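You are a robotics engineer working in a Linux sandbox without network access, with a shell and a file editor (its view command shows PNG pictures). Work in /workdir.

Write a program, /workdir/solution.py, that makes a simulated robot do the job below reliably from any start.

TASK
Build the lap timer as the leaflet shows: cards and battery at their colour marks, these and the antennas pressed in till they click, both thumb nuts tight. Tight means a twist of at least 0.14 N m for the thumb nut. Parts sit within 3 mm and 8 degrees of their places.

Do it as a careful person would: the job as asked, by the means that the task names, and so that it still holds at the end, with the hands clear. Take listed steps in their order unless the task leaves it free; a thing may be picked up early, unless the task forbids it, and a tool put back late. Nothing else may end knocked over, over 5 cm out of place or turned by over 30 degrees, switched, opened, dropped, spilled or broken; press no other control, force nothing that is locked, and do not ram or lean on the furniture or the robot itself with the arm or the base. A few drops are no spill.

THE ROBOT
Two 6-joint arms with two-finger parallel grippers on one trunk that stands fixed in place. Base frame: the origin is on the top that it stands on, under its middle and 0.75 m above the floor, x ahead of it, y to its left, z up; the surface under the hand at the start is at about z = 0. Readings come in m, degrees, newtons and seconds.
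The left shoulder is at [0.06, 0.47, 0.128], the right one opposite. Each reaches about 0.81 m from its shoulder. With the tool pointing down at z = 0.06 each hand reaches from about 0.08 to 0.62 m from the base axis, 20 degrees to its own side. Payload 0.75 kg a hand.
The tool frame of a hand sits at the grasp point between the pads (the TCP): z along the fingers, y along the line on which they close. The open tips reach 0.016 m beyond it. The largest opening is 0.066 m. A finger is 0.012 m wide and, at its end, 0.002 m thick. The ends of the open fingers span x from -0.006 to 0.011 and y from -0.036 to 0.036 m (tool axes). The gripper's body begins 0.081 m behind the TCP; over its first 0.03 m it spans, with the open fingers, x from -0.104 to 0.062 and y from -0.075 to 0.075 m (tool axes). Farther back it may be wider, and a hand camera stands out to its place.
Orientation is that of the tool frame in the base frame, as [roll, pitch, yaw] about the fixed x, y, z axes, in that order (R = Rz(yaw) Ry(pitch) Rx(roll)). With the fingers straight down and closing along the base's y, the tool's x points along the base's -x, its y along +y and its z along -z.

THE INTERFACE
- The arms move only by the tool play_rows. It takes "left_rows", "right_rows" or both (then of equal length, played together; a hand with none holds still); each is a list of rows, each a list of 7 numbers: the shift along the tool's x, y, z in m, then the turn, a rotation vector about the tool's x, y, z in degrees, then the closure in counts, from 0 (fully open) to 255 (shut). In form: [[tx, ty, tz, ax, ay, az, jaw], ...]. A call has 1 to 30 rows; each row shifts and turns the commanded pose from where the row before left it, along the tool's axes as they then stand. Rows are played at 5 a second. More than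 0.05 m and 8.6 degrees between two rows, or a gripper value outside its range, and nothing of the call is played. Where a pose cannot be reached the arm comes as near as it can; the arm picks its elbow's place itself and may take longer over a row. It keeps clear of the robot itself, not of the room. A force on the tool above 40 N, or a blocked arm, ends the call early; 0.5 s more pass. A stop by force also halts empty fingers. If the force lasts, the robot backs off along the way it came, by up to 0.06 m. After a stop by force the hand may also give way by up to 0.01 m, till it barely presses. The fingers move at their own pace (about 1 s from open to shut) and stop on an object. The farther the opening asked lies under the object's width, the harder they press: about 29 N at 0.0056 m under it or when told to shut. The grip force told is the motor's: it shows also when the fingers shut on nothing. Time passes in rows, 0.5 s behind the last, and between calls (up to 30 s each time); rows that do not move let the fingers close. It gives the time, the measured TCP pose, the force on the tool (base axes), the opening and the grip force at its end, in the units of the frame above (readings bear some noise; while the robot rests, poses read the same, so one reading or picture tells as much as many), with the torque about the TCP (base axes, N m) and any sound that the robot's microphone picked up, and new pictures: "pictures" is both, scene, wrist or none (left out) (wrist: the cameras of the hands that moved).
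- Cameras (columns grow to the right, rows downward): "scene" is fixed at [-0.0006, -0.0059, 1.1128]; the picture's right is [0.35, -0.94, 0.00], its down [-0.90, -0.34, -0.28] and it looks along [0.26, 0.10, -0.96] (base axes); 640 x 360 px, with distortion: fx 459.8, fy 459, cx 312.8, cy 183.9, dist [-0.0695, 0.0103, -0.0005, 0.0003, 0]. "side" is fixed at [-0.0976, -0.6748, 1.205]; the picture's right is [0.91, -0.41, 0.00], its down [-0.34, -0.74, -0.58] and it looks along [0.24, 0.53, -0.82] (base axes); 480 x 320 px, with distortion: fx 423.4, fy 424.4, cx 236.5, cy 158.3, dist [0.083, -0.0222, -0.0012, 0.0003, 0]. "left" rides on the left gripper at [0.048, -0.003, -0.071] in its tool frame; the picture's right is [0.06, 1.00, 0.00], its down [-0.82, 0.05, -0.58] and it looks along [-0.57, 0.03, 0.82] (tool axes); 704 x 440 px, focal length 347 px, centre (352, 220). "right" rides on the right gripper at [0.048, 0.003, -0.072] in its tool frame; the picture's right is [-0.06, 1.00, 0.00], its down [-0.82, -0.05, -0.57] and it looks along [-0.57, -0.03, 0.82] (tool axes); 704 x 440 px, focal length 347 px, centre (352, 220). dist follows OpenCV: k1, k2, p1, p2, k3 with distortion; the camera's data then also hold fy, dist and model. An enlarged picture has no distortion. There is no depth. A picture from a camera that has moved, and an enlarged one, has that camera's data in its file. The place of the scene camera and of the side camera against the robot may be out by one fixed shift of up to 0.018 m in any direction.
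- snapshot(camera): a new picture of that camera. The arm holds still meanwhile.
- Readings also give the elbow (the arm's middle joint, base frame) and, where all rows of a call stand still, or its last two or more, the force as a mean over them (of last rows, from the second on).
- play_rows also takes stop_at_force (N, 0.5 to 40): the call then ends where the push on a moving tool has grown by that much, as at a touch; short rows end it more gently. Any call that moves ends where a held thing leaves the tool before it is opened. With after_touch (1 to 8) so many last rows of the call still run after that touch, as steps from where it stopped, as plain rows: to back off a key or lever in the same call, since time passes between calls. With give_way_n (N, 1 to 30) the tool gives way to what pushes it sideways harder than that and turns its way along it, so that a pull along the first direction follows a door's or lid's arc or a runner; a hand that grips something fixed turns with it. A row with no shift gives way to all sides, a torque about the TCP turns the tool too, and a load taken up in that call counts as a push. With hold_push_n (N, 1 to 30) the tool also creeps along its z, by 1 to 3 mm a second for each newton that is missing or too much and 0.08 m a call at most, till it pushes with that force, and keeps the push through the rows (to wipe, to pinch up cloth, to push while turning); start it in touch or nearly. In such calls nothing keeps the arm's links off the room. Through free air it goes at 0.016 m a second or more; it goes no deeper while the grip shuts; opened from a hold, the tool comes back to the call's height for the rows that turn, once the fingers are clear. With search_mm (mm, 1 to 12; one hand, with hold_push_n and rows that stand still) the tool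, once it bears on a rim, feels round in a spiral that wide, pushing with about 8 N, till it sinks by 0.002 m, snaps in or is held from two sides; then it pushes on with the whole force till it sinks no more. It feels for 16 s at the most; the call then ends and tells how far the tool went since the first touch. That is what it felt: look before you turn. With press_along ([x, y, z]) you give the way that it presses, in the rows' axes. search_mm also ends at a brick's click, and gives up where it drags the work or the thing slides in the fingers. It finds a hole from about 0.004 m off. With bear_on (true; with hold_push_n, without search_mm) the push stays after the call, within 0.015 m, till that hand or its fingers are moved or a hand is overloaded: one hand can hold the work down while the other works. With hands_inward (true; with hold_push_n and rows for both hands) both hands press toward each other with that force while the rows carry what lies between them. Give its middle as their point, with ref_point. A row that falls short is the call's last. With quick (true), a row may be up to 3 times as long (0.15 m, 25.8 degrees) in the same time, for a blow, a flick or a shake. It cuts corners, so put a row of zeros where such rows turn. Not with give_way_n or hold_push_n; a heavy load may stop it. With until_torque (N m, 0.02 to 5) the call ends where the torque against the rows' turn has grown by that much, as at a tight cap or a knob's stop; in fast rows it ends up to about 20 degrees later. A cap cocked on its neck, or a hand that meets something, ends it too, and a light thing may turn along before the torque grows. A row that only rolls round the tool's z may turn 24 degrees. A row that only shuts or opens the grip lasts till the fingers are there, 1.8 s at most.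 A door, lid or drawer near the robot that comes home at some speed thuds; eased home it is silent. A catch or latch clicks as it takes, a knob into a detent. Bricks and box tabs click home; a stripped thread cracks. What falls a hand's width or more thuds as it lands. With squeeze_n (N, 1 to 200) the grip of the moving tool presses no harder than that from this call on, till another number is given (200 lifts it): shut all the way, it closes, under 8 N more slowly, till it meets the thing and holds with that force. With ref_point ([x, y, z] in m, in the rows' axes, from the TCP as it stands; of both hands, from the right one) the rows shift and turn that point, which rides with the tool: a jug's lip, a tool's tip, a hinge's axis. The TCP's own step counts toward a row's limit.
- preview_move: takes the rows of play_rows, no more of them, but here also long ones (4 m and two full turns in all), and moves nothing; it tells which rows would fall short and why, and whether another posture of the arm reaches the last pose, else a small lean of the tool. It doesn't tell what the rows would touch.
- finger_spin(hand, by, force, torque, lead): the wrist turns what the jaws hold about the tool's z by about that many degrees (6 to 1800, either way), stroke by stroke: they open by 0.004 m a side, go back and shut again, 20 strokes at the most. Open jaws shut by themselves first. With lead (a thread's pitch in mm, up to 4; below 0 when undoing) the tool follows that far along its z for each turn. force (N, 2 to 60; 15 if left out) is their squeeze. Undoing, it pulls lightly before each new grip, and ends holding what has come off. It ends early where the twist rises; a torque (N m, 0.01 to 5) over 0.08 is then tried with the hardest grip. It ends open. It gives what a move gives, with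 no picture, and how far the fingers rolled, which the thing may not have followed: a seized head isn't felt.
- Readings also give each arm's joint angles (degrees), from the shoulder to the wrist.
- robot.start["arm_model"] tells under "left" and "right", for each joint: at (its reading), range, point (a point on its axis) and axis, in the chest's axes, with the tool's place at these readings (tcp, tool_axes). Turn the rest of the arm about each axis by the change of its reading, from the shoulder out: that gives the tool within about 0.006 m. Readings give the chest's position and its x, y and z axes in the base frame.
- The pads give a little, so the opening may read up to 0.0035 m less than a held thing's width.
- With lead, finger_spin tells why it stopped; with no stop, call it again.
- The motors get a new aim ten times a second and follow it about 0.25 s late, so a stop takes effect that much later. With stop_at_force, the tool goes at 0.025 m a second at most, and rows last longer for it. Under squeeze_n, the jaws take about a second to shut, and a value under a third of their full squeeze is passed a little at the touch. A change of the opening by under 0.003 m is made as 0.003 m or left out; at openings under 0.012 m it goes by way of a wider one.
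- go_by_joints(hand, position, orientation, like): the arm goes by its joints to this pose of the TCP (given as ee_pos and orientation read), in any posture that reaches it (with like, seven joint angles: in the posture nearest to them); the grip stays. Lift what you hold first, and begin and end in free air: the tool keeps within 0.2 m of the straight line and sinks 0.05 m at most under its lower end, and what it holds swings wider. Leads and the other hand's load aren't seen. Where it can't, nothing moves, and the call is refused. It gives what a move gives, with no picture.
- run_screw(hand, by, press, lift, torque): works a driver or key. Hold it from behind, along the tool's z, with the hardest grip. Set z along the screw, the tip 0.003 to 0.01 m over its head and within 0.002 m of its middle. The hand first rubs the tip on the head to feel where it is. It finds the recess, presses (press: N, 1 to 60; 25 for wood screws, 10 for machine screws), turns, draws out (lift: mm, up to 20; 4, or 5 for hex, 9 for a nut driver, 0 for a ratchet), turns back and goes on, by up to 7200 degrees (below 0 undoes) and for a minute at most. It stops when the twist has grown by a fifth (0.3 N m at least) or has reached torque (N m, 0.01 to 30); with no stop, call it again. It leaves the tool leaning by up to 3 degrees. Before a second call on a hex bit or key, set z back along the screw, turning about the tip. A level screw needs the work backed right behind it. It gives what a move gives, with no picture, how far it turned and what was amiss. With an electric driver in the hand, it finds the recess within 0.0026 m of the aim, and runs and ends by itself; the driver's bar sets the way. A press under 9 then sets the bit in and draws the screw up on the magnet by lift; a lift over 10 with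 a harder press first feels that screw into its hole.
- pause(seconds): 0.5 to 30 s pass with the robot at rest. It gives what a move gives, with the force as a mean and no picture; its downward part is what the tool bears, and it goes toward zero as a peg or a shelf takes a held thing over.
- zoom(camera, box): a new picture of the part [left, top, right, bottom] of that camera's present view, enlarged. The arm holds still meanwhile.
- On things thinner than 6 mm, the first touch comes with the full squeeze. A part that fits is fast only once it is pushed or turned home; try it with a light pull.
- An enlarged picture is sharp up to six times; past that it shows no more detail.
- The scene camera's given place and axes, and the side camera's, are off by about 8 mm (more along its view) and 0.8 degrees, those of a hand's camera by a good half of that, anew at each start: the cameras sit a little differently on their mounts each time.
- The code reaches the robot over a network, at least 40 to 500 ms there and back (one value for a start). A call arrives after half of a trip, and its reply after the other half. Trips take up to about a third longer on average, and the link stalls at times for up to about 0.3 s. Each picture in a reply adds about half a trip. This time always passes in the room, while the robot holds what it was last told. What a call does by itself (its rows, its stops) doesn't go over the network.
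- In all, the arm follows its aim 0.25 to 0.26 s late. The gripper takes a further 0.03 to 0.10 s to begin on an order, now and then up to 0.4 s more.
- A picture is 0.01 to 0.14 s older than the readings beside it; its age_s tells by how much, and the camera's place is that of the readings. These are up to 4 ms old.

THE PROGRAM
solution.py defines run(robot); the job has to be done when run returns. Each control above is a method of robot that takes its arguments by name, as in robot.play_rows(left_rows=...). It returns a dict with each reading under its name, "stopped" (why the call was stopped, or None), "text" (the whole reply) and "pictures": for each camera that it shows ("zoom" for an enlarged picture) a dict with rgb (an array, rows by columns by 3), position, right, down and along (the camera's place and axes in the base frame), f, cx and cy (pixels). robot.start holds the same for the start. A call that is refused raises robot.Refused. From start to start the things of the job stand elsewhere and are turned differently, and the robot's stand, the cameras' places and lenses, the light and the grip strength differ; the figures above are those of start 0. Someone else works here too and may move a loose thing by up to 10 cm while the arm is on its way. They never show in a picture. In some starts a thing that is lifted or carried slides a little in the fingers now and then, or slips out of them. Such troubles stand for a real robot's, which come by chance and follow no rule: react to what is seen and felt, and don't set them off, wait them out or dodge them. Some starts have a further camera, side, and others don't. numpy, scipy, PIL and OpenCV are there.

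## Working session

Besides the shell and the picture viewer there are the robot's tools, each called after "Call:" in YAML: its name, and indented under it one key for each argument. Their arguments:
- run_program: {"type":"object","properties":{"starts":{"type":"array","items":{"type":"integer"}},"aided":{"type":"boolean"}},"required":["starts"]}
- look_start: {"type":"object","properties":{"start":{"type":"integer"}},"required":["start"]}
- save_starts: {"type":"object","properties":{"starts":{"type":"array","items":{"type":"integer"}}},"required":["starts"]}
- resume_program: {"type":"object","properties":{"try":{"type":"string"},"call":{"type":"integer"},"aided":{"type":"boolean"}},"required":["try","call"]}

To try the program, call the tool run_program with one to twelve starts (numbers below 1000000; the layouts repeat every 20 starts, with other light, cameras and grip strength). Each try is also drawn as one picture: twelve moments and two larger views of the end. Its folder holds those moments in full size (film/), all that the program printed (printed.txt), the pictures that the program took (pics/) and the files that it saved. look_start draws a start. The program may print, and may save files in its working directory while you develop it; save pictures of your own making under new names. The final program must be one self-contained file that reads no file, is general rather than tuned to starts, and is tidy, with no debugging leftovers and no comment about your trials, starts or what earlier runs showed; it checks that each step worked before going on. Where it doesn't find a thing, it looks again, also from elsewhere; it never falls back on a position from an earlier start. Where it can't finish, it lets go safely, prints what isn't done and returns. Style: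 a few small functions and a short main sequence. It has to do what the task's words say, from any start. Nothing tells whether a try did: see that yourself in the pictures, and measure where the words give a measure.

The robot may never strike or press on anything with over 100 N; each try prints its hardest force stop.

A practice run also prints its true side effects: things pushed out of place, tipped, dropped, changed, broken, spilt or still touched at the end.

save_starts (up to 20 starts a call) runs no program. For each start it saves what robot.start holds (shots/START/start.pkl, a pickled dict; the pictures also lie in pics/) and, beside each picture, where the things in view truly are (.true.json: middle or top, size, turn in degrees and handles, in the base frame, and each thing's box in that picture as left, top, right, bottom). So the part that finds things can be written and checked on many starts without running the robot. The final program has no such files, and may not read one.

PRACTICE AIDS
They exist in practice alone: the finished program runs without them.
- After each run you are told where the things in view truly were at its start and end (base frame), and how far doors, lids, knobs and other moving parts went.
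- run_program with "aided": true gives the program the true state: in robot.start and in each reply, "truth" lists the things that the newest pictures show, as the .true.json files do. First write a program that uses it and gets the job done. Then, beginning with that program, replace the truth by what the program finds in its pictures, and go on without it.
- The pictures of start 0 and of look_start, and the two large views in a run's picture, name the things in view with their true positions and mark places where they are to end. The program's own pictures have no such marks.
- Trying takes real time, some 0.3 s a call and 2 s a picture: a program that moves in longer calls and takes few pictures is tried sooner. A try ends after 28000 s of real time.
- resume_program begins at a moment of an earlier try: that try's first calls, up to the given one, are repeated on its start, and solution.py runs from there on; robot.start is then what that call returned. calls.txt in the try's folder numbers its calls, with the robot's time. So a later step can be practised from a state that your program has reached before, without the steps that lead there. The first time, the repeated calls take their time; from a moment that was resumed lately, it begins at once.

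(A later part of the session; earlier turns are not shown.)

```bash
cd /workdir && ls -la && cat build.py && wc -l src/*
```

```text
total 116
drwxr-xr-x 10 agent agent  4096 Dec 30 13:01 .
drwxr-xr-x 22 root  root   4096 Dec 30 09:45 ..
drwxr-xr-x  2 agent agent  4096 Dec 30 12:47 __pycache__
-rw-r--r--  1 agent agent   281 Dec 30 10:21 build.py
-rw-r--r--  1 agent agent 31651 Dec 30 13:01 core.py
-rw-r--r--  1 agent agent   976 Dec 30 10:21 dbg.py
drwxr-xr-x  3 agent agent  4096 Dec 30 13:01 old
drwxr-xr-x  2 agent agent  4096 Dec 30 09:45 pics
drwxr-xr-x 22 agent agent  4096 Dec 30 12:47 runs
drwxr-xr-x 22 agent agent  4096 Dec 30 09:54 shots
-rw-r--r--  1 agent agent  1256 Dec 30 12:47 solution.py
drwxr-xr-x  2 agent agent  4096 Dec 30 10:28 src
drwxr-xr-x  3 agent agent  4096 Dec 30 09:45 start0
-rw-r--r--  1 agent agent   756 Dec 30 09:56 tile.py
drwxr-xr-x  2 agent agent  4096 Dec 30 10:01 v
-rw-r--r--  1 agent agent  9303 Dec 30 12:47 xcell.py
-rw-r--r--  1 agent agent  4366 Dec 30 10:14 xlib.py
import glob,sys
def source(): return '\n\n'.join(open(f).read().strip('\n')+'\n' for f in sorted(glob.glob('/workdir/src/*.py')))
if __name__=='__main__':
    open('/workdir/core.py','w').write(source())
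    if 'final' in sys.argv: open('/workdir/solution.py','w').write(source())
  103 src/1_geometry.py
   86 src/2_shapes.py
  151 src/3_vision.py
   95 src/4_parts.py
  221 src/5_robot.py
  656 total
```

```bash
cd /workdir && cat src/1_geometry.py src/2_shapes.py
```

```text
"""Builds the lap timer: cards, battery, cover, thumb nuts and antennas, in the leaflet's order."""
import itertools

import cv2
import numpy as np
from numpy.linalg import inv, norm
from scipy.ndimage import gaussian_filter1d
from scipy.spatial import ConvexHull
from scipy.spatial.transform import Rotation

MM, DEG = 1e-3, np.pi / 180
UP = np.array([0, 0, 1.0])


class Failed(Exception):
    """A step did not work; the text says what was seen or felt."""


# ---------------------------------------------------------------- geometry

def frame(axes=np.eye(3), origin=(0, 0, 0)):
    T = np.eye(4)
    T[:3, :3], T[:3, 3] = axes, origin
    return T


def shift(x=0, y=0, z=0):
    return frame(origin=(x, y, z))


def turn(axis, angle):
    """Rotation about "x", "y" or "z"; an array of angles gives an array of frames."""
    i, j = {"x": (1, 2), "y": (2, 0), "z": (0, 1)}[axis]
    T = np.tile(np.eye(4), np.shape(angle) + (1, 1))
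    T[..., i, i] = T[..., j, j] = np.cos(angle)
    T[..., j, i], T[..., i, j] = np.sin(angle), -np.sin(angle)
    return T


def apply(T, points):
    return np.asarray(points, float) @ T[:3, :3].T + T[:3, 3]


def to_vec(T):
    return np.r_[T[:3, 3], Rotation.from_matrix(T[:3, :3]).as_rotvec()]


def from_vec(v):
    return frame(Rotation.from_rotvec(v[3:]).as_matrix(), v[:3])


def unit(v):
    return v / (norm(v, axis=-1, keepdims=True) + 1e-12)


def ramp(x, low, high):
    return np.clip((x - low) / (high - low), 0, 1)


def spread(mm, degrees):
    """Covariance of a pose from its standard deviations along and about its own axes."""
    return np.diag(np.r_[np.full(3, MM) * mm, np.full(3, DEG) * degrees] ** 2)


def jacobian(function, x, step=1e-6):
    """How the frame function(x) moves, in its own axes, with each entry of x."""
    back = inv(function(x))
    moves = np.array([back @ function(x + d) for d in step * np.eye(len(x))])
    return np.c_[moves[:, :3, 3], moves[:, 2, 1], moves[:, 0, 2], moves[:, 1, 0]].T / step


# ---------------------------------------------------------------- kinematics

UPPER_ARM, FOREARM, HAND = np.array([0.06, 0, 0.3]), 0.3, 0.1997
TOOL_AXES, DOWN = frame([[0, 0, 1], [0, 1, 0], [-1, 0, 0]]), turn("y", np.pi)
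JOINT_LOW = np.array([-150, -90, 24, -165, 15, -168]) * DEG
JOINT_HIGH = np.array([150, 65, 165, 165, 120, 168]) * DEG


def links(mirror, q):
    """Frames of elbow, wrist and tool, from the shoulder; mirror is -1 for the left arm and 1 for the right."""
    q = np.moveaxis(q, -1, 0)
    elbow = turn("z", mirror * q[0]) @ turn("y", q[1]) @ shift(*UPPER_ARM)
    wrist = elbow @ turn("y", q[2] - np.pi / 2) @ turn("x", mirror * q[3]) @ shift(FOREARM)
    return elbow, wrist, wrist @ turn("y", q[4]) @ turn("x", mirror * q[5]) @ shift(HAND) @ TOOL_AXES


def joints_for(mirror, T):
    """Joint angles with the elbow up and the wrist bent down; NaN where T is out of reach."""
    wrist = T[..., :3, 3] - HAND * T[..., :3, 2]
    span, upper, crank = norm(wrist, axis=-1), norm(UPPER_ARM), np.arctan2(UPPER_ARM[0], UPPER_ARM[2])
    with np.errstate(invalid="ignore"):
        lean = np.arccos(wrist[..., 2] / span) - np.arccos((upper**2 + span**2 - FOREARM**2) / (2 * upper * span))
        bend = np.arccos((span**2 - upper**2 - FOREARM**2) / (2 * upper * FOREARM))
    heading = np.arctan2(wrist[..., 1], wrist[..., 0])
    R = turn("y", np.pi / 2 - lean - bend) @ turn("z", -heading) @ T @ TOOL_AXES.T
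    return np.stack([mirror * heading, lean - crank, bend + crank,
                     mirror * np.arctan2(R[..., 1, 0], -R[..., 2, 0]), np.arccos(R[..., 0, 0].clip(-1, 1)),
                     mirror * np.arctan2(R[..., 0, 1], R[..., 0, 2])], -1)


def in_range(q):
    return ((q >= JOINT_LOW) & (q <= JOINT_HIGH)).all(-1)
# ---------------------------------------------------------------- shapes (given in mm)

class Solid:
    """A convex body. With a colour, its outline is looked for in pictures."""

    def __init__(self, corners, colour=None):
        hull = ConvexHull(np.asarray(corners, float) * MM)
        self.corners, self.colour = hull.points[hull.vertices], colour
        self.planes = np.unique(hull.equations.round(6), axis=0)

    def hides(self, eye, points, margin):
        """Whether the way from the eye to each point leads through this body."""
        rate = (points - eye) @ self.planes[:, :3].T
        crossing = (margin - self.planes[:, :3] @ eye - self.planes[:, 3]) / np.where(rate == 0, 1e-12, rate)
        return np.where(rate < 0, crossing, 0).max(1) < np.where(rate >= 0, crossing, 1).min(1)


class Outline:
    """Points on a flat border, the way out of the colour at each, and the way the face looks."""

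    def __init__(self, points, outward, colour, facing=UP):
        self.points, self.outward = np.array(points, float) * MM, np.array(outward, float)
        self.colour, self.facing = colour, facing

    def placed(self, T):
        R = T[:3, :3]
        return Outline(apply(T, self.points) / MM, self.outward @ R.T, self.colour, R @ self.facing)

    def inverted(self):
        return Outline(self.points / MM, -self.outward, self.colour, self.facing)


def patch(x, y, z, length, width, colour, step=2.0):
    sides = [(1, 0, length, width), (-1, 0, length, width), (0, 1, width, length), (0, -1, width, length)]
    marks = [([x + i * a / 2 - j * t, y + j * a / 2 + i * t, z], [i, j, 0]) for i, j, a, b in sides
             for t in np.linspace(step / 2 - b / 2, b / 2 - step / 2, max(2, int(b / step)))]
    return Outline(*zip(*marks), colour)


def disc(x, y, z, diameter, colour):
    outward = turn("z", np.arange(16) * np.pi / 8)[:, :3, 0]
    return Outline(outward * diameter / 2 + [x, y, z], outward, colour)


def block(xs, ys, zs, colour=None, rounding=0.0):
    low, high = np.array([xs, ys, zs], float).T
    signs = np.array(list(itertools.product((-1, 1), repeat=3)))[:, None]
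    bulges = unit(np.array(list(itertools.product((0, 1), repeat=3)))[1:])
    return Solid(((low + high) / 2 + signs * ((high - low) / 2 + rounding * (bulges - 1))).reshape(-1, 3), colour)


def lathe(x, y, profile, colour=None):
    """A round body from (diameter, height) pairs."""
    ring = turn("z", np.arange(24) * np.pi / 12)[:, :3, 0]
    return Solid(np.vstack([ring * d / 2 + [x, y, z] for d, z in profile]), colour)


def extent(shape):
    corners = np.vstack([piece.corners if isinstance(piece, Solid) else piece.points for piece in shape])
    return corners.min(0), corners.max(0)


def finger_edges(opening):
    """The straight borders of both fingers as the hand's camera sees them, in tool axes."""
    edges = []
    for side in (1, -1):
        for a, b, outward, count in (((8.3, 0, 16), (-1.6, -0.1, 16), (0, -side, 0), 6),
                                     ((-1.6, -0.1, 16), (-18.4, 4.6, -30), (0, -side, 0), 30),
                                     ((8.5, 2.2, 15), (13.9, 14.2, -12), (1, 0, 0), 20)):
            a, b = (np.array([x, side * (y + opening / 2 / MM), z]) for x, y, z in (a, b))
            across = unit(np.cross(b - a, [48, 0, -71] - a))
            across *= np.sign(across @ outward)
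            facing = unit(np.cross(b - a, across))
            facing *= np.sign(facing @ ([48, 0, -71] - a))
            edges.append(Outline(np.linspace(a, b, count + 2)[1:-1], [across] * count, "dark", facing))
    return edges


def finger_bodies(side):
    wedge = [(8.4, 0, 16), (-1.6, 0, 16), (8.4, 2, 16), (-1.6, 2, 16), (-31, 8, -64), (24, 8, -64), (-31, 37, -64),
             (24, 37, -64)]
    return [Solid(np.multiply(wedge, [1, side, 1])), block((-31, 27.5), sorted((11 * side, 50 * side)), (-64, -46))]


FINGERS = {side: finger_bodies(side) for side in (1, -1)}
PAD, OPEN = np.array([3.4, 0, 9]) * MM, 66 * MM
```

```bash
cd /workdir && cat src/3_vision.py src/4_parts.py
```

```text
# ---------------------------------------------------------------- vision

HUES = {"red": (3, 12), "orange": (24, 11), "yellow": (52, 12), "blue": (220, 22), "purple": (278, 25),
        "brass": (39, 14), "green": (125, 40)}


def likeness(rgb, colour):
    """How well each pixel fits a named colour, from 0 to 1."""
    hsv = cv2.cvtColor(np.ascontiguousarray(rgb, np.float32), cv2.COLOR_RGB2HSV)
    hue, saturation, value = np.moveaxis(hsv, -1, 0)
    if colour == "dark":
        return ramp(value, 0.55, 0.4) * ramp(saturation * value, 0.16, 0.1)
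    if colour == "pale":
        return ramp(value, 0.4, 0.55) * ramp(saturation, 0.3, 0.2)
    middle, width = HUES[colour]
    off = abs((hue - middle + 180) % 360 - 180)
    return ramp(off, width + 6, width - 2) * ramp(saturation, 0.22, 0.38) * ramp(value, 0.15, 0.3)


class View:
    """One picture. Poses of things are given in the camera's axes."""

    def __init__(self, picture):
        self.image = picture["rgb"].astype(np.float32) / 255
        self.focal, self.centre = picture["f"], np.array([picture["cx"], picture["cy"]]) - 0.5
        axes = np.array([picture["right"], picture["down"], picture["along"]]).T
        self.told_pose = frame(Rotation.from_matrix(axes).as_matrix(), picture["position"])
        self.blockers, self.maps = [], {}

    def pixels(self, T, points):
        seen = apply(T, points)
        return seen[..., :2] / np.maximum(seen[..., 2:], 1e-3) * self.focal + self.centre

    def colour_map(self, colour):
        if colour not in self.maps:
            self.maps[colour] = likeness(cv2.GaussianBlur(self.image, (0, 0), 0.8), colour)
        return self.maps[colour]

    def border(self, part, T):
        """Points on a part's border as seen from here, and the outward way at each in the picture."""
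        if isinstance(part, Solid):
            uv = self.pixels(T, part.corners)
            ring = cv2.convexHull(uv.astype(np.float32), returnPoints=False)[:, 0]
            ring = np.r_[ring, ring[0]]
            steps = np.diff(uv[ring], axis=0)
            way = np.r_[0, np.cumsum(norm(steps, axis=1))]
            at = np.linspace(1e-6, way[-1], int(np.clip(way[-1] / 3, 12, 120)), endpoint=False)
            points = np.stack([np.interp(at, way, c) for c in part.corners[ring].T], 1)
            along, outward = steps[np.searchsorted(way, at) - 1], self.pixels(T, points) - uv.mean(0)
        else:
            visible = unit(inv(T)[:3, 3] - part.points) @ part.facing > 0.2
            points, way_out = part.points[visible], part.outward[visible] * 1e-4
            uv = self.pixels(T, points)
            along = self.pixels(T, points + np.cross(part.facing, way_out)) - uv
            outward = self.pixels(T, points + way_out) - uv
        across = unit(along[:, ::-1] * [1, -1])
        return points, across * np.sign((across * outward).sum(1))[:, None]

    def samples(self, shape, T):
        """The border points of a shape that are in plain view, their outward ways and their colours."""
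        parts = [k for k, part in enumerate(shape) if part.colour]
        borders = [self.border(shape[k], T) for k in parts]
        points, across = (np.vstack(a) for a in zip(*borders))
        owner = np.repeat(parts, [len(b[0]) for b in borders])
        uv, eye = self.pixels(T, points), inv(T)[:3, 3]
        free = (uv > 3).all(1) & (uv < np.array(self.image.shape[1::-1]) - 4).all(1) & (apply(T, points)[:, 2] > 0.02)
        for k, part in enumerate(shape):
            if isinstance(part, Solid):
                free &= (owner == k) | ~part.hides(eye, points, -0.2 * MM)
        for place, body in self.blockers:
            free &= ~body.hides(inv(place)[:3, 3], apply(inv(place) @ T, points), 0.7 * MM)
        return points[free], across[free], np.array([part.colour or "" for part in shape])[owner[free]]

    def edges(self, uv, across, colours, reach):
        """For each point, how far out the picture's edge of that colour lies, and how sure that is."""
        t = np.arange(-reach - 4, reach + 4.01, 0.5)
        line, sideways = uv[:, None] + t[:, None] * across[:, None], (across[:, ::-1] * [1, -1])[:, None]
        profile = sum(cv2.remap(self.image, (line + s * sideways).astype(np.float32), None, cv2.INTER_LINEAR,
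                                borderMode=cv2.BORDER_REPLICATE) for s in (-1, 0, 1)) / 3
        slope, light_slope = (norm(gaussian_filter1d(p, 1.4, axis=1, order=1), axis=2) for p in (profile, profile**2.6))
        score = (slope >= np.roll(slope, 1, 1)) & (slope > np.roll(slope, -1, 1)) & (abs(t) <= reach)
        score = score * slope / (slope + 0.03) * np.exp(-0.5 * (t / reach) ** 2)
        for colour in set(colours) - {"any"}:
            like = likeness(profile[colours == colour], colour)
            score[colours == colour] *= np.roll(like, 4, 1) * (1 - 0.85 * np.roll(like, -4, 1))
        rows, best = np.arange(len(uv)), score.argmax(1)
        near = (best[:, None] + np.arange(-2, 3)).clip(1, len(t) - 2)
        peak = near[rows, light_slope[rows[:, None], near].argmax(1)]
        a, b, c = (light_slope[rows, peak + k] for k in (-1, 0, 1))
        fine = (0.25 * (a - c) / np.minimum(a - 2 * b + c, -1e-9)).clip(-0.4, 0.4)
        return t[peak] + fine, ramp(score[rows, best], 0.1, 0.4)

    def slide(self, shape, T, span):
        """Moves a pose across the picture, by up to span pixels, to where the colours fit best."""
        points, across, colours = (a[::2] for a in self.samples(shape, T))
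        if len(points) < 6:
            return T
        steps = np.arange(-span, span + 1.0, 3)
        moves, uv = np.stack(np.meshgrid(steps, steps), -1).reshape(-1, 1, 2), self.pixels(T, points)
        score = np.zeros(len(moves))
        for colour, side in itertools.product(set(colours) - {"any"}, (1, -1)):
            probes = (moves + (uv - 3 * side * across)[colours == colour]).astype(np.float32)
            blurred = cv2.GaussianBlur(self.colour_map(colour), (0, 0), 2)
            score += side * cv2.remap(blurred, probes, None, cv2.INTER_LINEAR).sum(1)
        move = moves[(score * (1 - 0.2 * (moves[:, 0] ** 2).sum(1) / span**2)).argmax(), 0]
        return shift(*move * apply(T, points)[:, 2].mean() / self.focal) @ T

    def fit(self, shape, guess, doubt, start=None, reaches=(12, 8, 5, 3, 2, 2)):
        """Lays a shape's borders on the picture's edges; doubt is the covariance of the guess."""
        T, prior = guess if start is None else start, inv(doubt)
        for reach in reaches:
            points, across, colours = self.samples(shape, T)
            if len(points) < 8:
                return Fit(T, doubt, 0, 0)
            uv = self.pixels(T, points)
            offset, sure = self.edges(uv, across, colours, reach)
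            goal = uv + offset[:, None] * across
            for scale in np.array([1, 0.5, 0.25, 0.25]) * reach:
                miss, seen = ((goal - self.pixels(T, points)) * across).sum(1), apply(T, points)
                pull = self.focal / seen[:, 2:] * np.c_[across, -(across * seen[:, :2]).sum(1) / seen[:, 2]] @ T[:3, :3]
                J = np.c_[pull, np.cross(points, pull)]
                weight = sure / (1 + (miss / max(scale, 0.7)) ** 2) ** 2 / max(1.5, scale) ** 2
                H = J.T @ (weight[:, None] * J) + prior
                T = T @ from_vec(np.linalg.solve(H, J.T @ (weight * miss) - prior @ to_vec(inv(guess) @ T)))
        hits = int(((sure > 0.3) & (abs(miss) < 1.3)).sum())
        return Fit(T, inv(H), hits, hits / len(points))

    def noise(self, shape, T):
        """Covariance of a fit's steady errors: blurred edges make a small thing's distance and turn unsure."""
        low, high = extent(shape)
        sizes, distance = np.sort(high - low), norm(T[:3, 3])
        blur = 1.5 * distance / self.focal
        ray = np.r_[T[:3, 3] @ T[:3, :3], 0, 0, 0] * blur / sizes[1]
        return spread(0.3 * blur / MM, blur / sizes[2] / DEG) + np.outer(ray, ray)

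    def best_fit(self, shape, guess, doubt):
        """A fit that searches as widely as the guess is doubtful."""
        span = 3 * np.sqrt(np.trace(doubt[:3, :3])) * self.focal / norm(guess[:3, 3])
        fits = [self.fit(shape, guess, doubt, reaches=(8, 5, 3, 2, 2))]
        if span > 12:
            fits += [self.fit(shape, guess, doubt, self.slide(shape, shift(z=depth * MM) @ guess, min(span, 90)),
                              (20, 12, 8, 5, 3, 2, 2)) for depth in (-12, 0, 12)]
        return max(fits, key=lambda fit: fit.hits)


class Fit:
    """A fitted pose, its covariance, and the number and share of border points that met an edge."""

    def __init__(self, pose, doubt, hits, share):
        self.pose, self.doubt, self.hits, self.share = pose, doubt, hits, share
        self.good = hits >= 24 and share > 0.5
# ---------------------------------------------------------------- the parts (origin: middle of the face they sit on)

CARD_SLOTS = {"red": -80, "yellow": -44, "blue": -8, "orange": 28}
SOCKETS, STUDS = (-81, -27, 27, 81), (-112, 112)
PLATE_TOP, BOARD_TOP, HOLDER_TOP, COVER_HEIGHT, STUD_TOP = 16.0, 17.7, 14.0, 39.0, 62.5

BASE = [block((-128, 128), (-56, 56), (0, PLATE_TOP - 0.5)), patch(0, -18, 17.1, 208, 48, "green", 4),
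        patch(72, -38, 17.5, 26, 7.6, "red"),
        *(patch(x, y, 17.5, 20, 8.4, colour) for colour, x in CARD_SLOTS.items() for y in (-36.8, 0.8)),
        *(disc(x, 38, 16.3, size, colour) for x in SOCKETS for size, colour in ((14.4, "brass"), (5.8, "dark"))),
        *(lathe(x, -18, [(4.3, PLATE_TOP), (4.3, STUD_TOP)]) for x in STUDS)]

BATTERY = [block((-11, 11), (-12.4, 22), (0.1, 29.9), "dark", 1.7), block((-11, 11), (-22, -12.4), (0, 30), "red", 1.7),
           *(lathe(0, y, [(size, 0), (size, -6), (size - 1.5, -7)], "brass") for y, size in ((-9.5, 4.1), (9.5, 2.6)))]

COVER = [block((-122, 122), (-29, 29), (0, COVER_HEIGHT), "any", 0.5),
         *(patch(11 * i, 11 * j, 39.1, 11, 11, "dark", 3.5) for i in range(-7, 8) for j in (-1, 0, 1) if (i + j) % 2),
         *(disc(x, 0, 39.1, 6.1, "any") for x in STUDS)]

NUT = [lathe(0, 0, [(18.8, 0), (20, 0.6), (20, 12.4), (18.8, 13)], "brass"), disc(0, 0, 13.1, 6.2, "any")]

ANTENNA = [lathe(0, 0, [(16, 49.3), (18, 50.3), (18, 63.3), (13, 66)], "purple"),
           lathe(0, 0, [(5.8, 10.7), (5.8, 49.3)], "dark"), lathe(0, 0, [(11.5, 0), (11.5, 10.7)], "brass"),
           lathe(0, 0, [(4, -8), (4, 0)])]


def card_shape(colour):
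    shields = [patch(-side * 11, 0, 4.55, 14, 22, colour).inverted().placed(turn("y", side * np.pi / 2))
               for side in (1, -1)]
    return [block((-4.05, 4.05), (-16.9, 16.9), (0, 30), colour, 0.9), block((-4.5, 4.5), (-11, 11), (4, 18)),
            block((-1.5, 1.5), (-11, 11), (-7, 0)), *shields]


class Grip:
    """A way to hold a part: the tool's pose in the part's axes, the width between the pads and how poor it is."""

    def __init__(self, tool, width, cost=0.0):
        self.tool, self.width, self.cost = tool, width, cost
        self.opening = min(width + 16 * MM, OPEN)


def grips(point, headings, angles, width, cost=0.0, shallow=0):
    """Grips with the pads at a point; at heading 0 they close along y, and the angle turns the hand about that line."""
    return [Grip(shift(*np.multiply(point, MM)) @ turn("z", heading * DEG) @ turn("y", (180 + angle) * DEG)
                 @ shift(*-PAD) @ shift(z=-shallow * MM), width * MM, cost) for heading in headings for angle in angles]


class Part:
    """A part and its seat on the base. It meets the base at the height rim and is lowered from hover above that."""

    def __init__(self, name, shape, seat, grips, spins, rests, rim, hover=12, clicks=True):
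        self.name, self.shape, self.grips, self.rests, self.clicks = name, shape, grips, rests, clicks
        self.seat, self.rim, self.hover = shift(*np.multiply(seat, MM)), rim * MM, hover * MM
        self.spins = turn("z", np.arange(spins) * 2 * np.pi / spins)
        self.low, self.high = extent(shape)
        self.pose, self.placed = None, False


def resting(height, axis="y", angle=0):
    return shift(z=height * MM) @ turn(axis, angle * DEG)


ENDS, FACES = (0, 180), (90, -90)
NEAR_UPRIGHT, ASLANT = (0, 15, -15, 30, -30, 45, -45), (60, -60, 90, -90)


def card(colour):
    ways = (grips((0, 0, 20), ENDS, NEAR_UPRIGHT, 33.8) + grips((0, 0, 20), FACES, NEAR_UPRIGHT + ASLANT, 9, 0.2)
            + grips((0, 0, 15), ENDS, (45, -45) + ASLANT, 33.8, 1, 4))
    return Part(colour + " card", card_shape(colour), (CARD_SLOTS[colour], -18, BOARD_TOP), ways, 2,
                [resting(HOLDER_TOP), resting(4.5, "y", 90)], 7)


def battery():
    ways = (grips((0, 0, 21), ENDS, NEAR_UPRIGHT, 44, 0.2) + grips((0, 0, 21), FACES, NEAR_UPRIGHT, 22)
            + grips((0, 0, 13), ENDS, ASLANT + (135, -135, 180), 44, 0.5) + grips((0, 0, 13), FACES, ASLANT, 22, 0.5))
    rests = [resting(HOLDER_TOP), resting(30, "y", 180),
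             *(resting(height, axis, angle) for height, axis in ((11, "y"), (22, "x")) for angle in (90, -90))]
    return Part("battery", BATTERY, (72, -18, BOARD_TOP), ways, 1, rests, 7)


def cover():
    ways = [grip for x in (0, 10, -10) for grip in grips((x, 0, 28), ENDS, (0, 15, -15, -30, -45), 58, abs(x) / 20)]
    return Part("cover", COVER, (0, -18, PLATE_TOP), ways, 2, [resting(0)], 10.5, 38, False)


def nut(number):
    return Part(f"thumb nut {number + 1}", NUT, (STUDS[number], -18, PLATE_TOP + COVER_HEIGHT),
                grips((0, 0, 9.5), [0], NEAR_UPRIGHT, 20), 12, [resting(0), resting(10, "y", 90)], 7.5, clicks=False)


def antenna(number):
    ways = grips((0, 0, 56.5), [0], NEAR_UPRIGHT + ASLANT, 18) + grips((0, 0, 5.3), [0], (90, -90), 11.5, 1, 2)
    return Part(f"antenna {number + 1}", ANTENNA, (SOCKETS[number], 38, PLATE_TOP), ways, 12,
                [resting(HOLDER_TOP), resting(5.75, "y", 86.3)], 8)
```

```bash
cd /workdir && cat src/5_robot.py
```

```text
# ---------------------------------------------------------------- what is known of the robot and the work

class Belief:
    """Kalman filter for the errors of arms and cameras, the base's place and the place of the part in work."""

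    ARM = np.r_[[2 * DEG] * 6, [2 * MM] * 3, [0.25 * DEG] * 3, [0.5 * MM] * 3, [8 * MM] * 3, [DEG] * 3]
    SLICES = {"left": slice(0, 21), "right": slice(21, 42), "scene": slice(42, 48), "base": slice(48, 51),
              "part": slice(51, 57)}
    PAD_PLAY = np.array([1, 0, 1, 0, 1, 0])

    def __init__(self):
        self.state = np.zeros(57)
        self.doubt = np.diag(np.r_[self.ARM, self.ARM, [12 * MM] * 3, [0.7 * DEG] * 3, np.zeros(9)] ** 2)
        self.follow(np.eye(4), spread(1, 1))

    def of(self, name):
        return self.state[self.SLICES[name]]

    def base(self):
        return shift(*self.of("base")[:2]) @ turn("z", self.of("base")[2])

    def held(self):
        """The part's pose in the axes of the hand that carries it, or else in the room."""
        return self.before @ from_vec(self.of("part")) @ self.after

    def part(self):
        return self.carrier.pose() @ self.held() if self.carrier else self.held()

    def loosen(self, name, doubt):
        self.doubt[self.SLICES[name], self.SLICES[name]] += doubt

    def restart(self, name, state, doubt):
        where = self.SLICES[name]
        self.state[where], self.doubt[where], self.doubt[:, where] = state, 0, 0
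        self.loosen(name, doubt)

    def follow(self, T, doubt):
        """Takes up a loose part; its errors are reckoned along the room's axes."""
        self.carrier, self.before, self.after = None, shift(*T[:3, 3]), frame(T[:3, :3])
        self.restart("part", 0, doubt)

    def hand_to(self, arm, grip):
        """The pads have shut on the part: they centre it and leave it free only in their own plane."""
        before, after = shift(*PAD), inv(grip.tool @ shift(*PAD))
        pose, J, _ = self.predict(lambda: inv(arm.pose() @ before) @ self.part() @ inv(after))
        change = np.eye(len(self.state))
        change[self.SLICES["part"]] = J * self.PAD_PLAY[:, None]
        self.state[self.SLICES["part"]], self.doubt = to_vec(pose) * self.PAD_PLAY, change @ self.doubt @ change.T
        self.carrier, self.before, self.after = arm, before, after
        self.loosen("part", spread([0.4, 0.15, 0.4], [0.3, 1, 0.3]))

    def predict(self, function):
        """A pose that depends on the state, its Jacobian and its covariance."""
        kept = self.state

        def at(state):
            self.state = state
            return function()

        J = jacobian(at, kept)
        return at(kept), J, J @ self.doubt @ J.T

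    def learn(self, view, shape, function, name=None, jump=None):
        """Fits a shape whose pose before the camera the function predicts, and tells whether it was seen.

        Where the picture speaks for it, the named part of the state may have jumped, with that covariance."""
        guess, J, doubt = self.predict(function)
        doubt = 1.001 * doubt + view.noise(shape, guess)
        fit = view.best_fit(shape, guess, doubt)
        step = to_vec(inv(guess) @ fit.pose)
        surprised = step @ np.linalg.solve(doubt, step) > 20
        if name and (surprised or fit.share < 0.75):
            wider = doubt + J[:, self.SLICES[name]] @ jump @ J[:, self.SLICES[name]].T
            other = view.best_fit(shape, guess, wider)
            if other.good and other.hits > (0.95 if surprised else 1.25) * fit.hits:
                self.loosen(name, jump)
                fit, doubt = other, wider
        if fit.good:
            gain = self.doubt @ J.T @ inv(doubt)
            self.state = self.state + gain @ to_vec(inv(guess) @ fit.pose)
            self.doubt = self.doubt - gain @ (doubt - fit.doubt) @ gain.T
        return fit.good

    def touch(self, height):
        """The part has been felt to bear at this height; what the cameras got wrong in depth is put right."""
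        pose, J, _ = self.predict(self.part)
        row = pose[2, :3] @ J[:3]
        self.state = self.state + self.doubt @ row / (row @ self.doubt @ row + (0.5 * MM) ** 2) * (height - pose[2, 3])


# ---------------------------------------------------------------- arms

FRICTION = np.array([0.3, 0.57, 0.53, 0.17, 0.2, 0.35]) * DEG
SAG = np.array([0, 2.1, 2.0, 3.0, 2.4, 0]) * DEG
STIFFNESS = np.array([80, 250, 235, 43, 68, 10.0])
PARKED = np.array([0, -42, 113, 0, 109, 0]) * DEG


class Arm:
    """One arm. Poses are true ones; q holds the joints as read, aim the joints as commanded."""

    def __init__(self, cell, name):
        self.cell, self.name, self.mirror = cell, name, -1 if name == "left" else 1
        self.shoulder = shift(0.06, -self.mirror * 0.47, 0.128)
        self.read(cell.robot.start)
        self.mount = inv(self.told_pose(self.q)) @ View(cell.robot.start["pictures"][name]).told_pose
        self.aim, self.jaw = self.q, 0

    def read(self, reply):
        axes = Rotation.from_euler("xyz", reply[self.name + "_orientation"], degrees=True).as_matrix()
        q = joints_for(self.mirror, inv(self.shoulder) @ frame(axes, reply[self.name + "_ee_pos"]))
        rounded = np.delete(reply[self.name + "_joint angles"], 2) * DEG
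        self.q = q if abs(q - rounded).max() < DEG else rounded
        self.opening = reply[self.name + "_gripper_width"]

    def told_pose(self, q):
        return self.shoulder @ links(self.mirror, q)[2]

    def pose(self, q=None):
        error = self.cell.belief.of(self.name)
        tool = links(self.mirror, (self.q if q is None else q) + error[:6])[2]
        return self.shoulder @ from_vec(error[6:12]) @ tool @ shift(*error[12:15])

    def solve(self, T):
        error = self.cell.belief.of(self.name)
        return joints_for(self.mirror, inv(self.shoulder @ from_vec(error[6:12])) @ T @ shift(*-error[12:15])) - error[:6]

    def eye(self):
        """The camera's pose in the tool's axes."""
        return self.mount @ from_vec(self.cell.belief.of(self.name)[15:])

    def camera(self):
        return self.pose() @ self.eye()

    def raised(self, q, height):
        """The joints with the tool higher by that much: straight above, or else with the arm leant back."""
        T = self.pose(q)
        above = self.solve(shift(z=height) @ T)
        leant = q - np.eye(6)[1] * height / norm((T - self.shoulder)[..., :2, 3], axis=-1, keepdims=True)
        return np.where((in_range(above) & (abs(above - q).max(-1) < 1))[..., None], above, leant)

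    def drawn_back(self, q, distance):
        return self.solve(self.pose(q) @ shift(z=-distance))

    def levers(self, q, point=(0, 0, 0)):
        """How fast a point of the tool rises with each joint."""
        heights = (self.pose(q + 1e-5 * np.eye(7, 6)) @ np.r_[point, 1])[:, 2]
        return (heights[:6] - heights[6]) / 1e-5

    def aim_for(self, goal, way):
        """The aim at which joints that come this way, dragged by friction and weight, rest at the goal."""
        return goal + FRICTION * np.clip(way / (0.3 * DEG), -1, 1) + SAG * self.levers(goal)

    def go(self, aim):
        if not np.isfinite(aim).all():
            raise Failed("a pose is out of reach")
        self.aim, T = aim, self.told_pose(aim)
        reply = self.cell.call("go_by_joints", hand=self.name, position=T[:3, 3].tolist(),
                               orientation=Rotation.from_matrix(T[:3, :3]).as_euler("xyz", degrees=True).tolist(),
                               like=np.insert(aim / DEG, 2, 0).tolist())
        if reply["stopped"]:
            raise Failed(reply["stopped"])

    def move(self, goal):
        self.go(self.aim_for(goal, goal - self.q))

    def relax(self):
        self.move(self.q)

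    def play(self, rows, **options):
        return self.cell.call("play_rows", **{self.name + "_rows": [[*row, self.jaw] for row in rows]}, **options)

    def ease_to(self, aim, count=5):
        """Shifts the aim evenly and waits a moment."""
        if not np.isfinite(aim).all():
            raise Failed("a pose is out of reach")
        poses, self.aim = self.told_pose(np.linspace(self.aim, aim, count + 1)), aim
        rows = [(to_vec(inv(a) @ b) / [1, 1, 1, DEG, DEG, DEG]).tolist() for a, b in zip(poses, poses[1:])]
        reply = self.play(rows + [[0] * 6] * 2)
        if reply["stopped"]:
            raise Failed(reply["stopped"])

    def grip(self, opening):
        self.jaw = int(np.clip(255 * (1 - opening / OPEN), 0, 255))
        self.play([[0] * 6])


class Approach:
    """Brings the tool to one spot time after time with each joint from the same side, and learns what is amiss."""

    def __init__(self, arm, away):
        self.arm, self.trim, self.landings = arm, np.zeros(6), 0
        self.idle = abs(away) < 0.35 * DEG
        self.side = np.where(self.idle | (away < 0), -1, 1)
        self.away = np.where(self.idle, 0, self.side * np.maximum(abs(away), 0.8 * DEG))

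    def aim(self, T):
        return self.arm.aim_for(self.arm.solve(T), -self.side) + self.trim

    def land(self, T):
        arm, start = self.arm, self.arm.solve(T) + self.away
        if norm((arm.pose() - arm.pose(start))[:3, 3]) > 6 * MM:
            arm.move(start)
        arm.move(start + self.idle * self.side * DEG)
        arm.go(np.where(self.idle, self.aim(T), arm.aim))
        arm.go(self.aim(T))

    def settle(self, T, tolerance, tries=4):
        """Lands till the tool is within the tolerance, which is looser in height; returns the miss."""
        for _ in range(tries):
            self.land(T)
            self.landings += 1
            self.trim += (self.arm.solve(T) - self.arm.q).clip(-DEG / 2, DEG / 2) / min(self.landings + 0.2, 2)
            miss = norm((self.arm.pose() - T)[:3, 3] * [1, 1, 0.6])
            if miss < tolerance:
                break
        return miss

    def press(self, T, point, force):
        """Loads the soft joints so that a point of the tool pushes straight down and nothing pushes sideways."""
        self.arm.ease_to(self.aim(T) - force * self.arm.levers(self.arm.q, point) / STIFFNESS)
```

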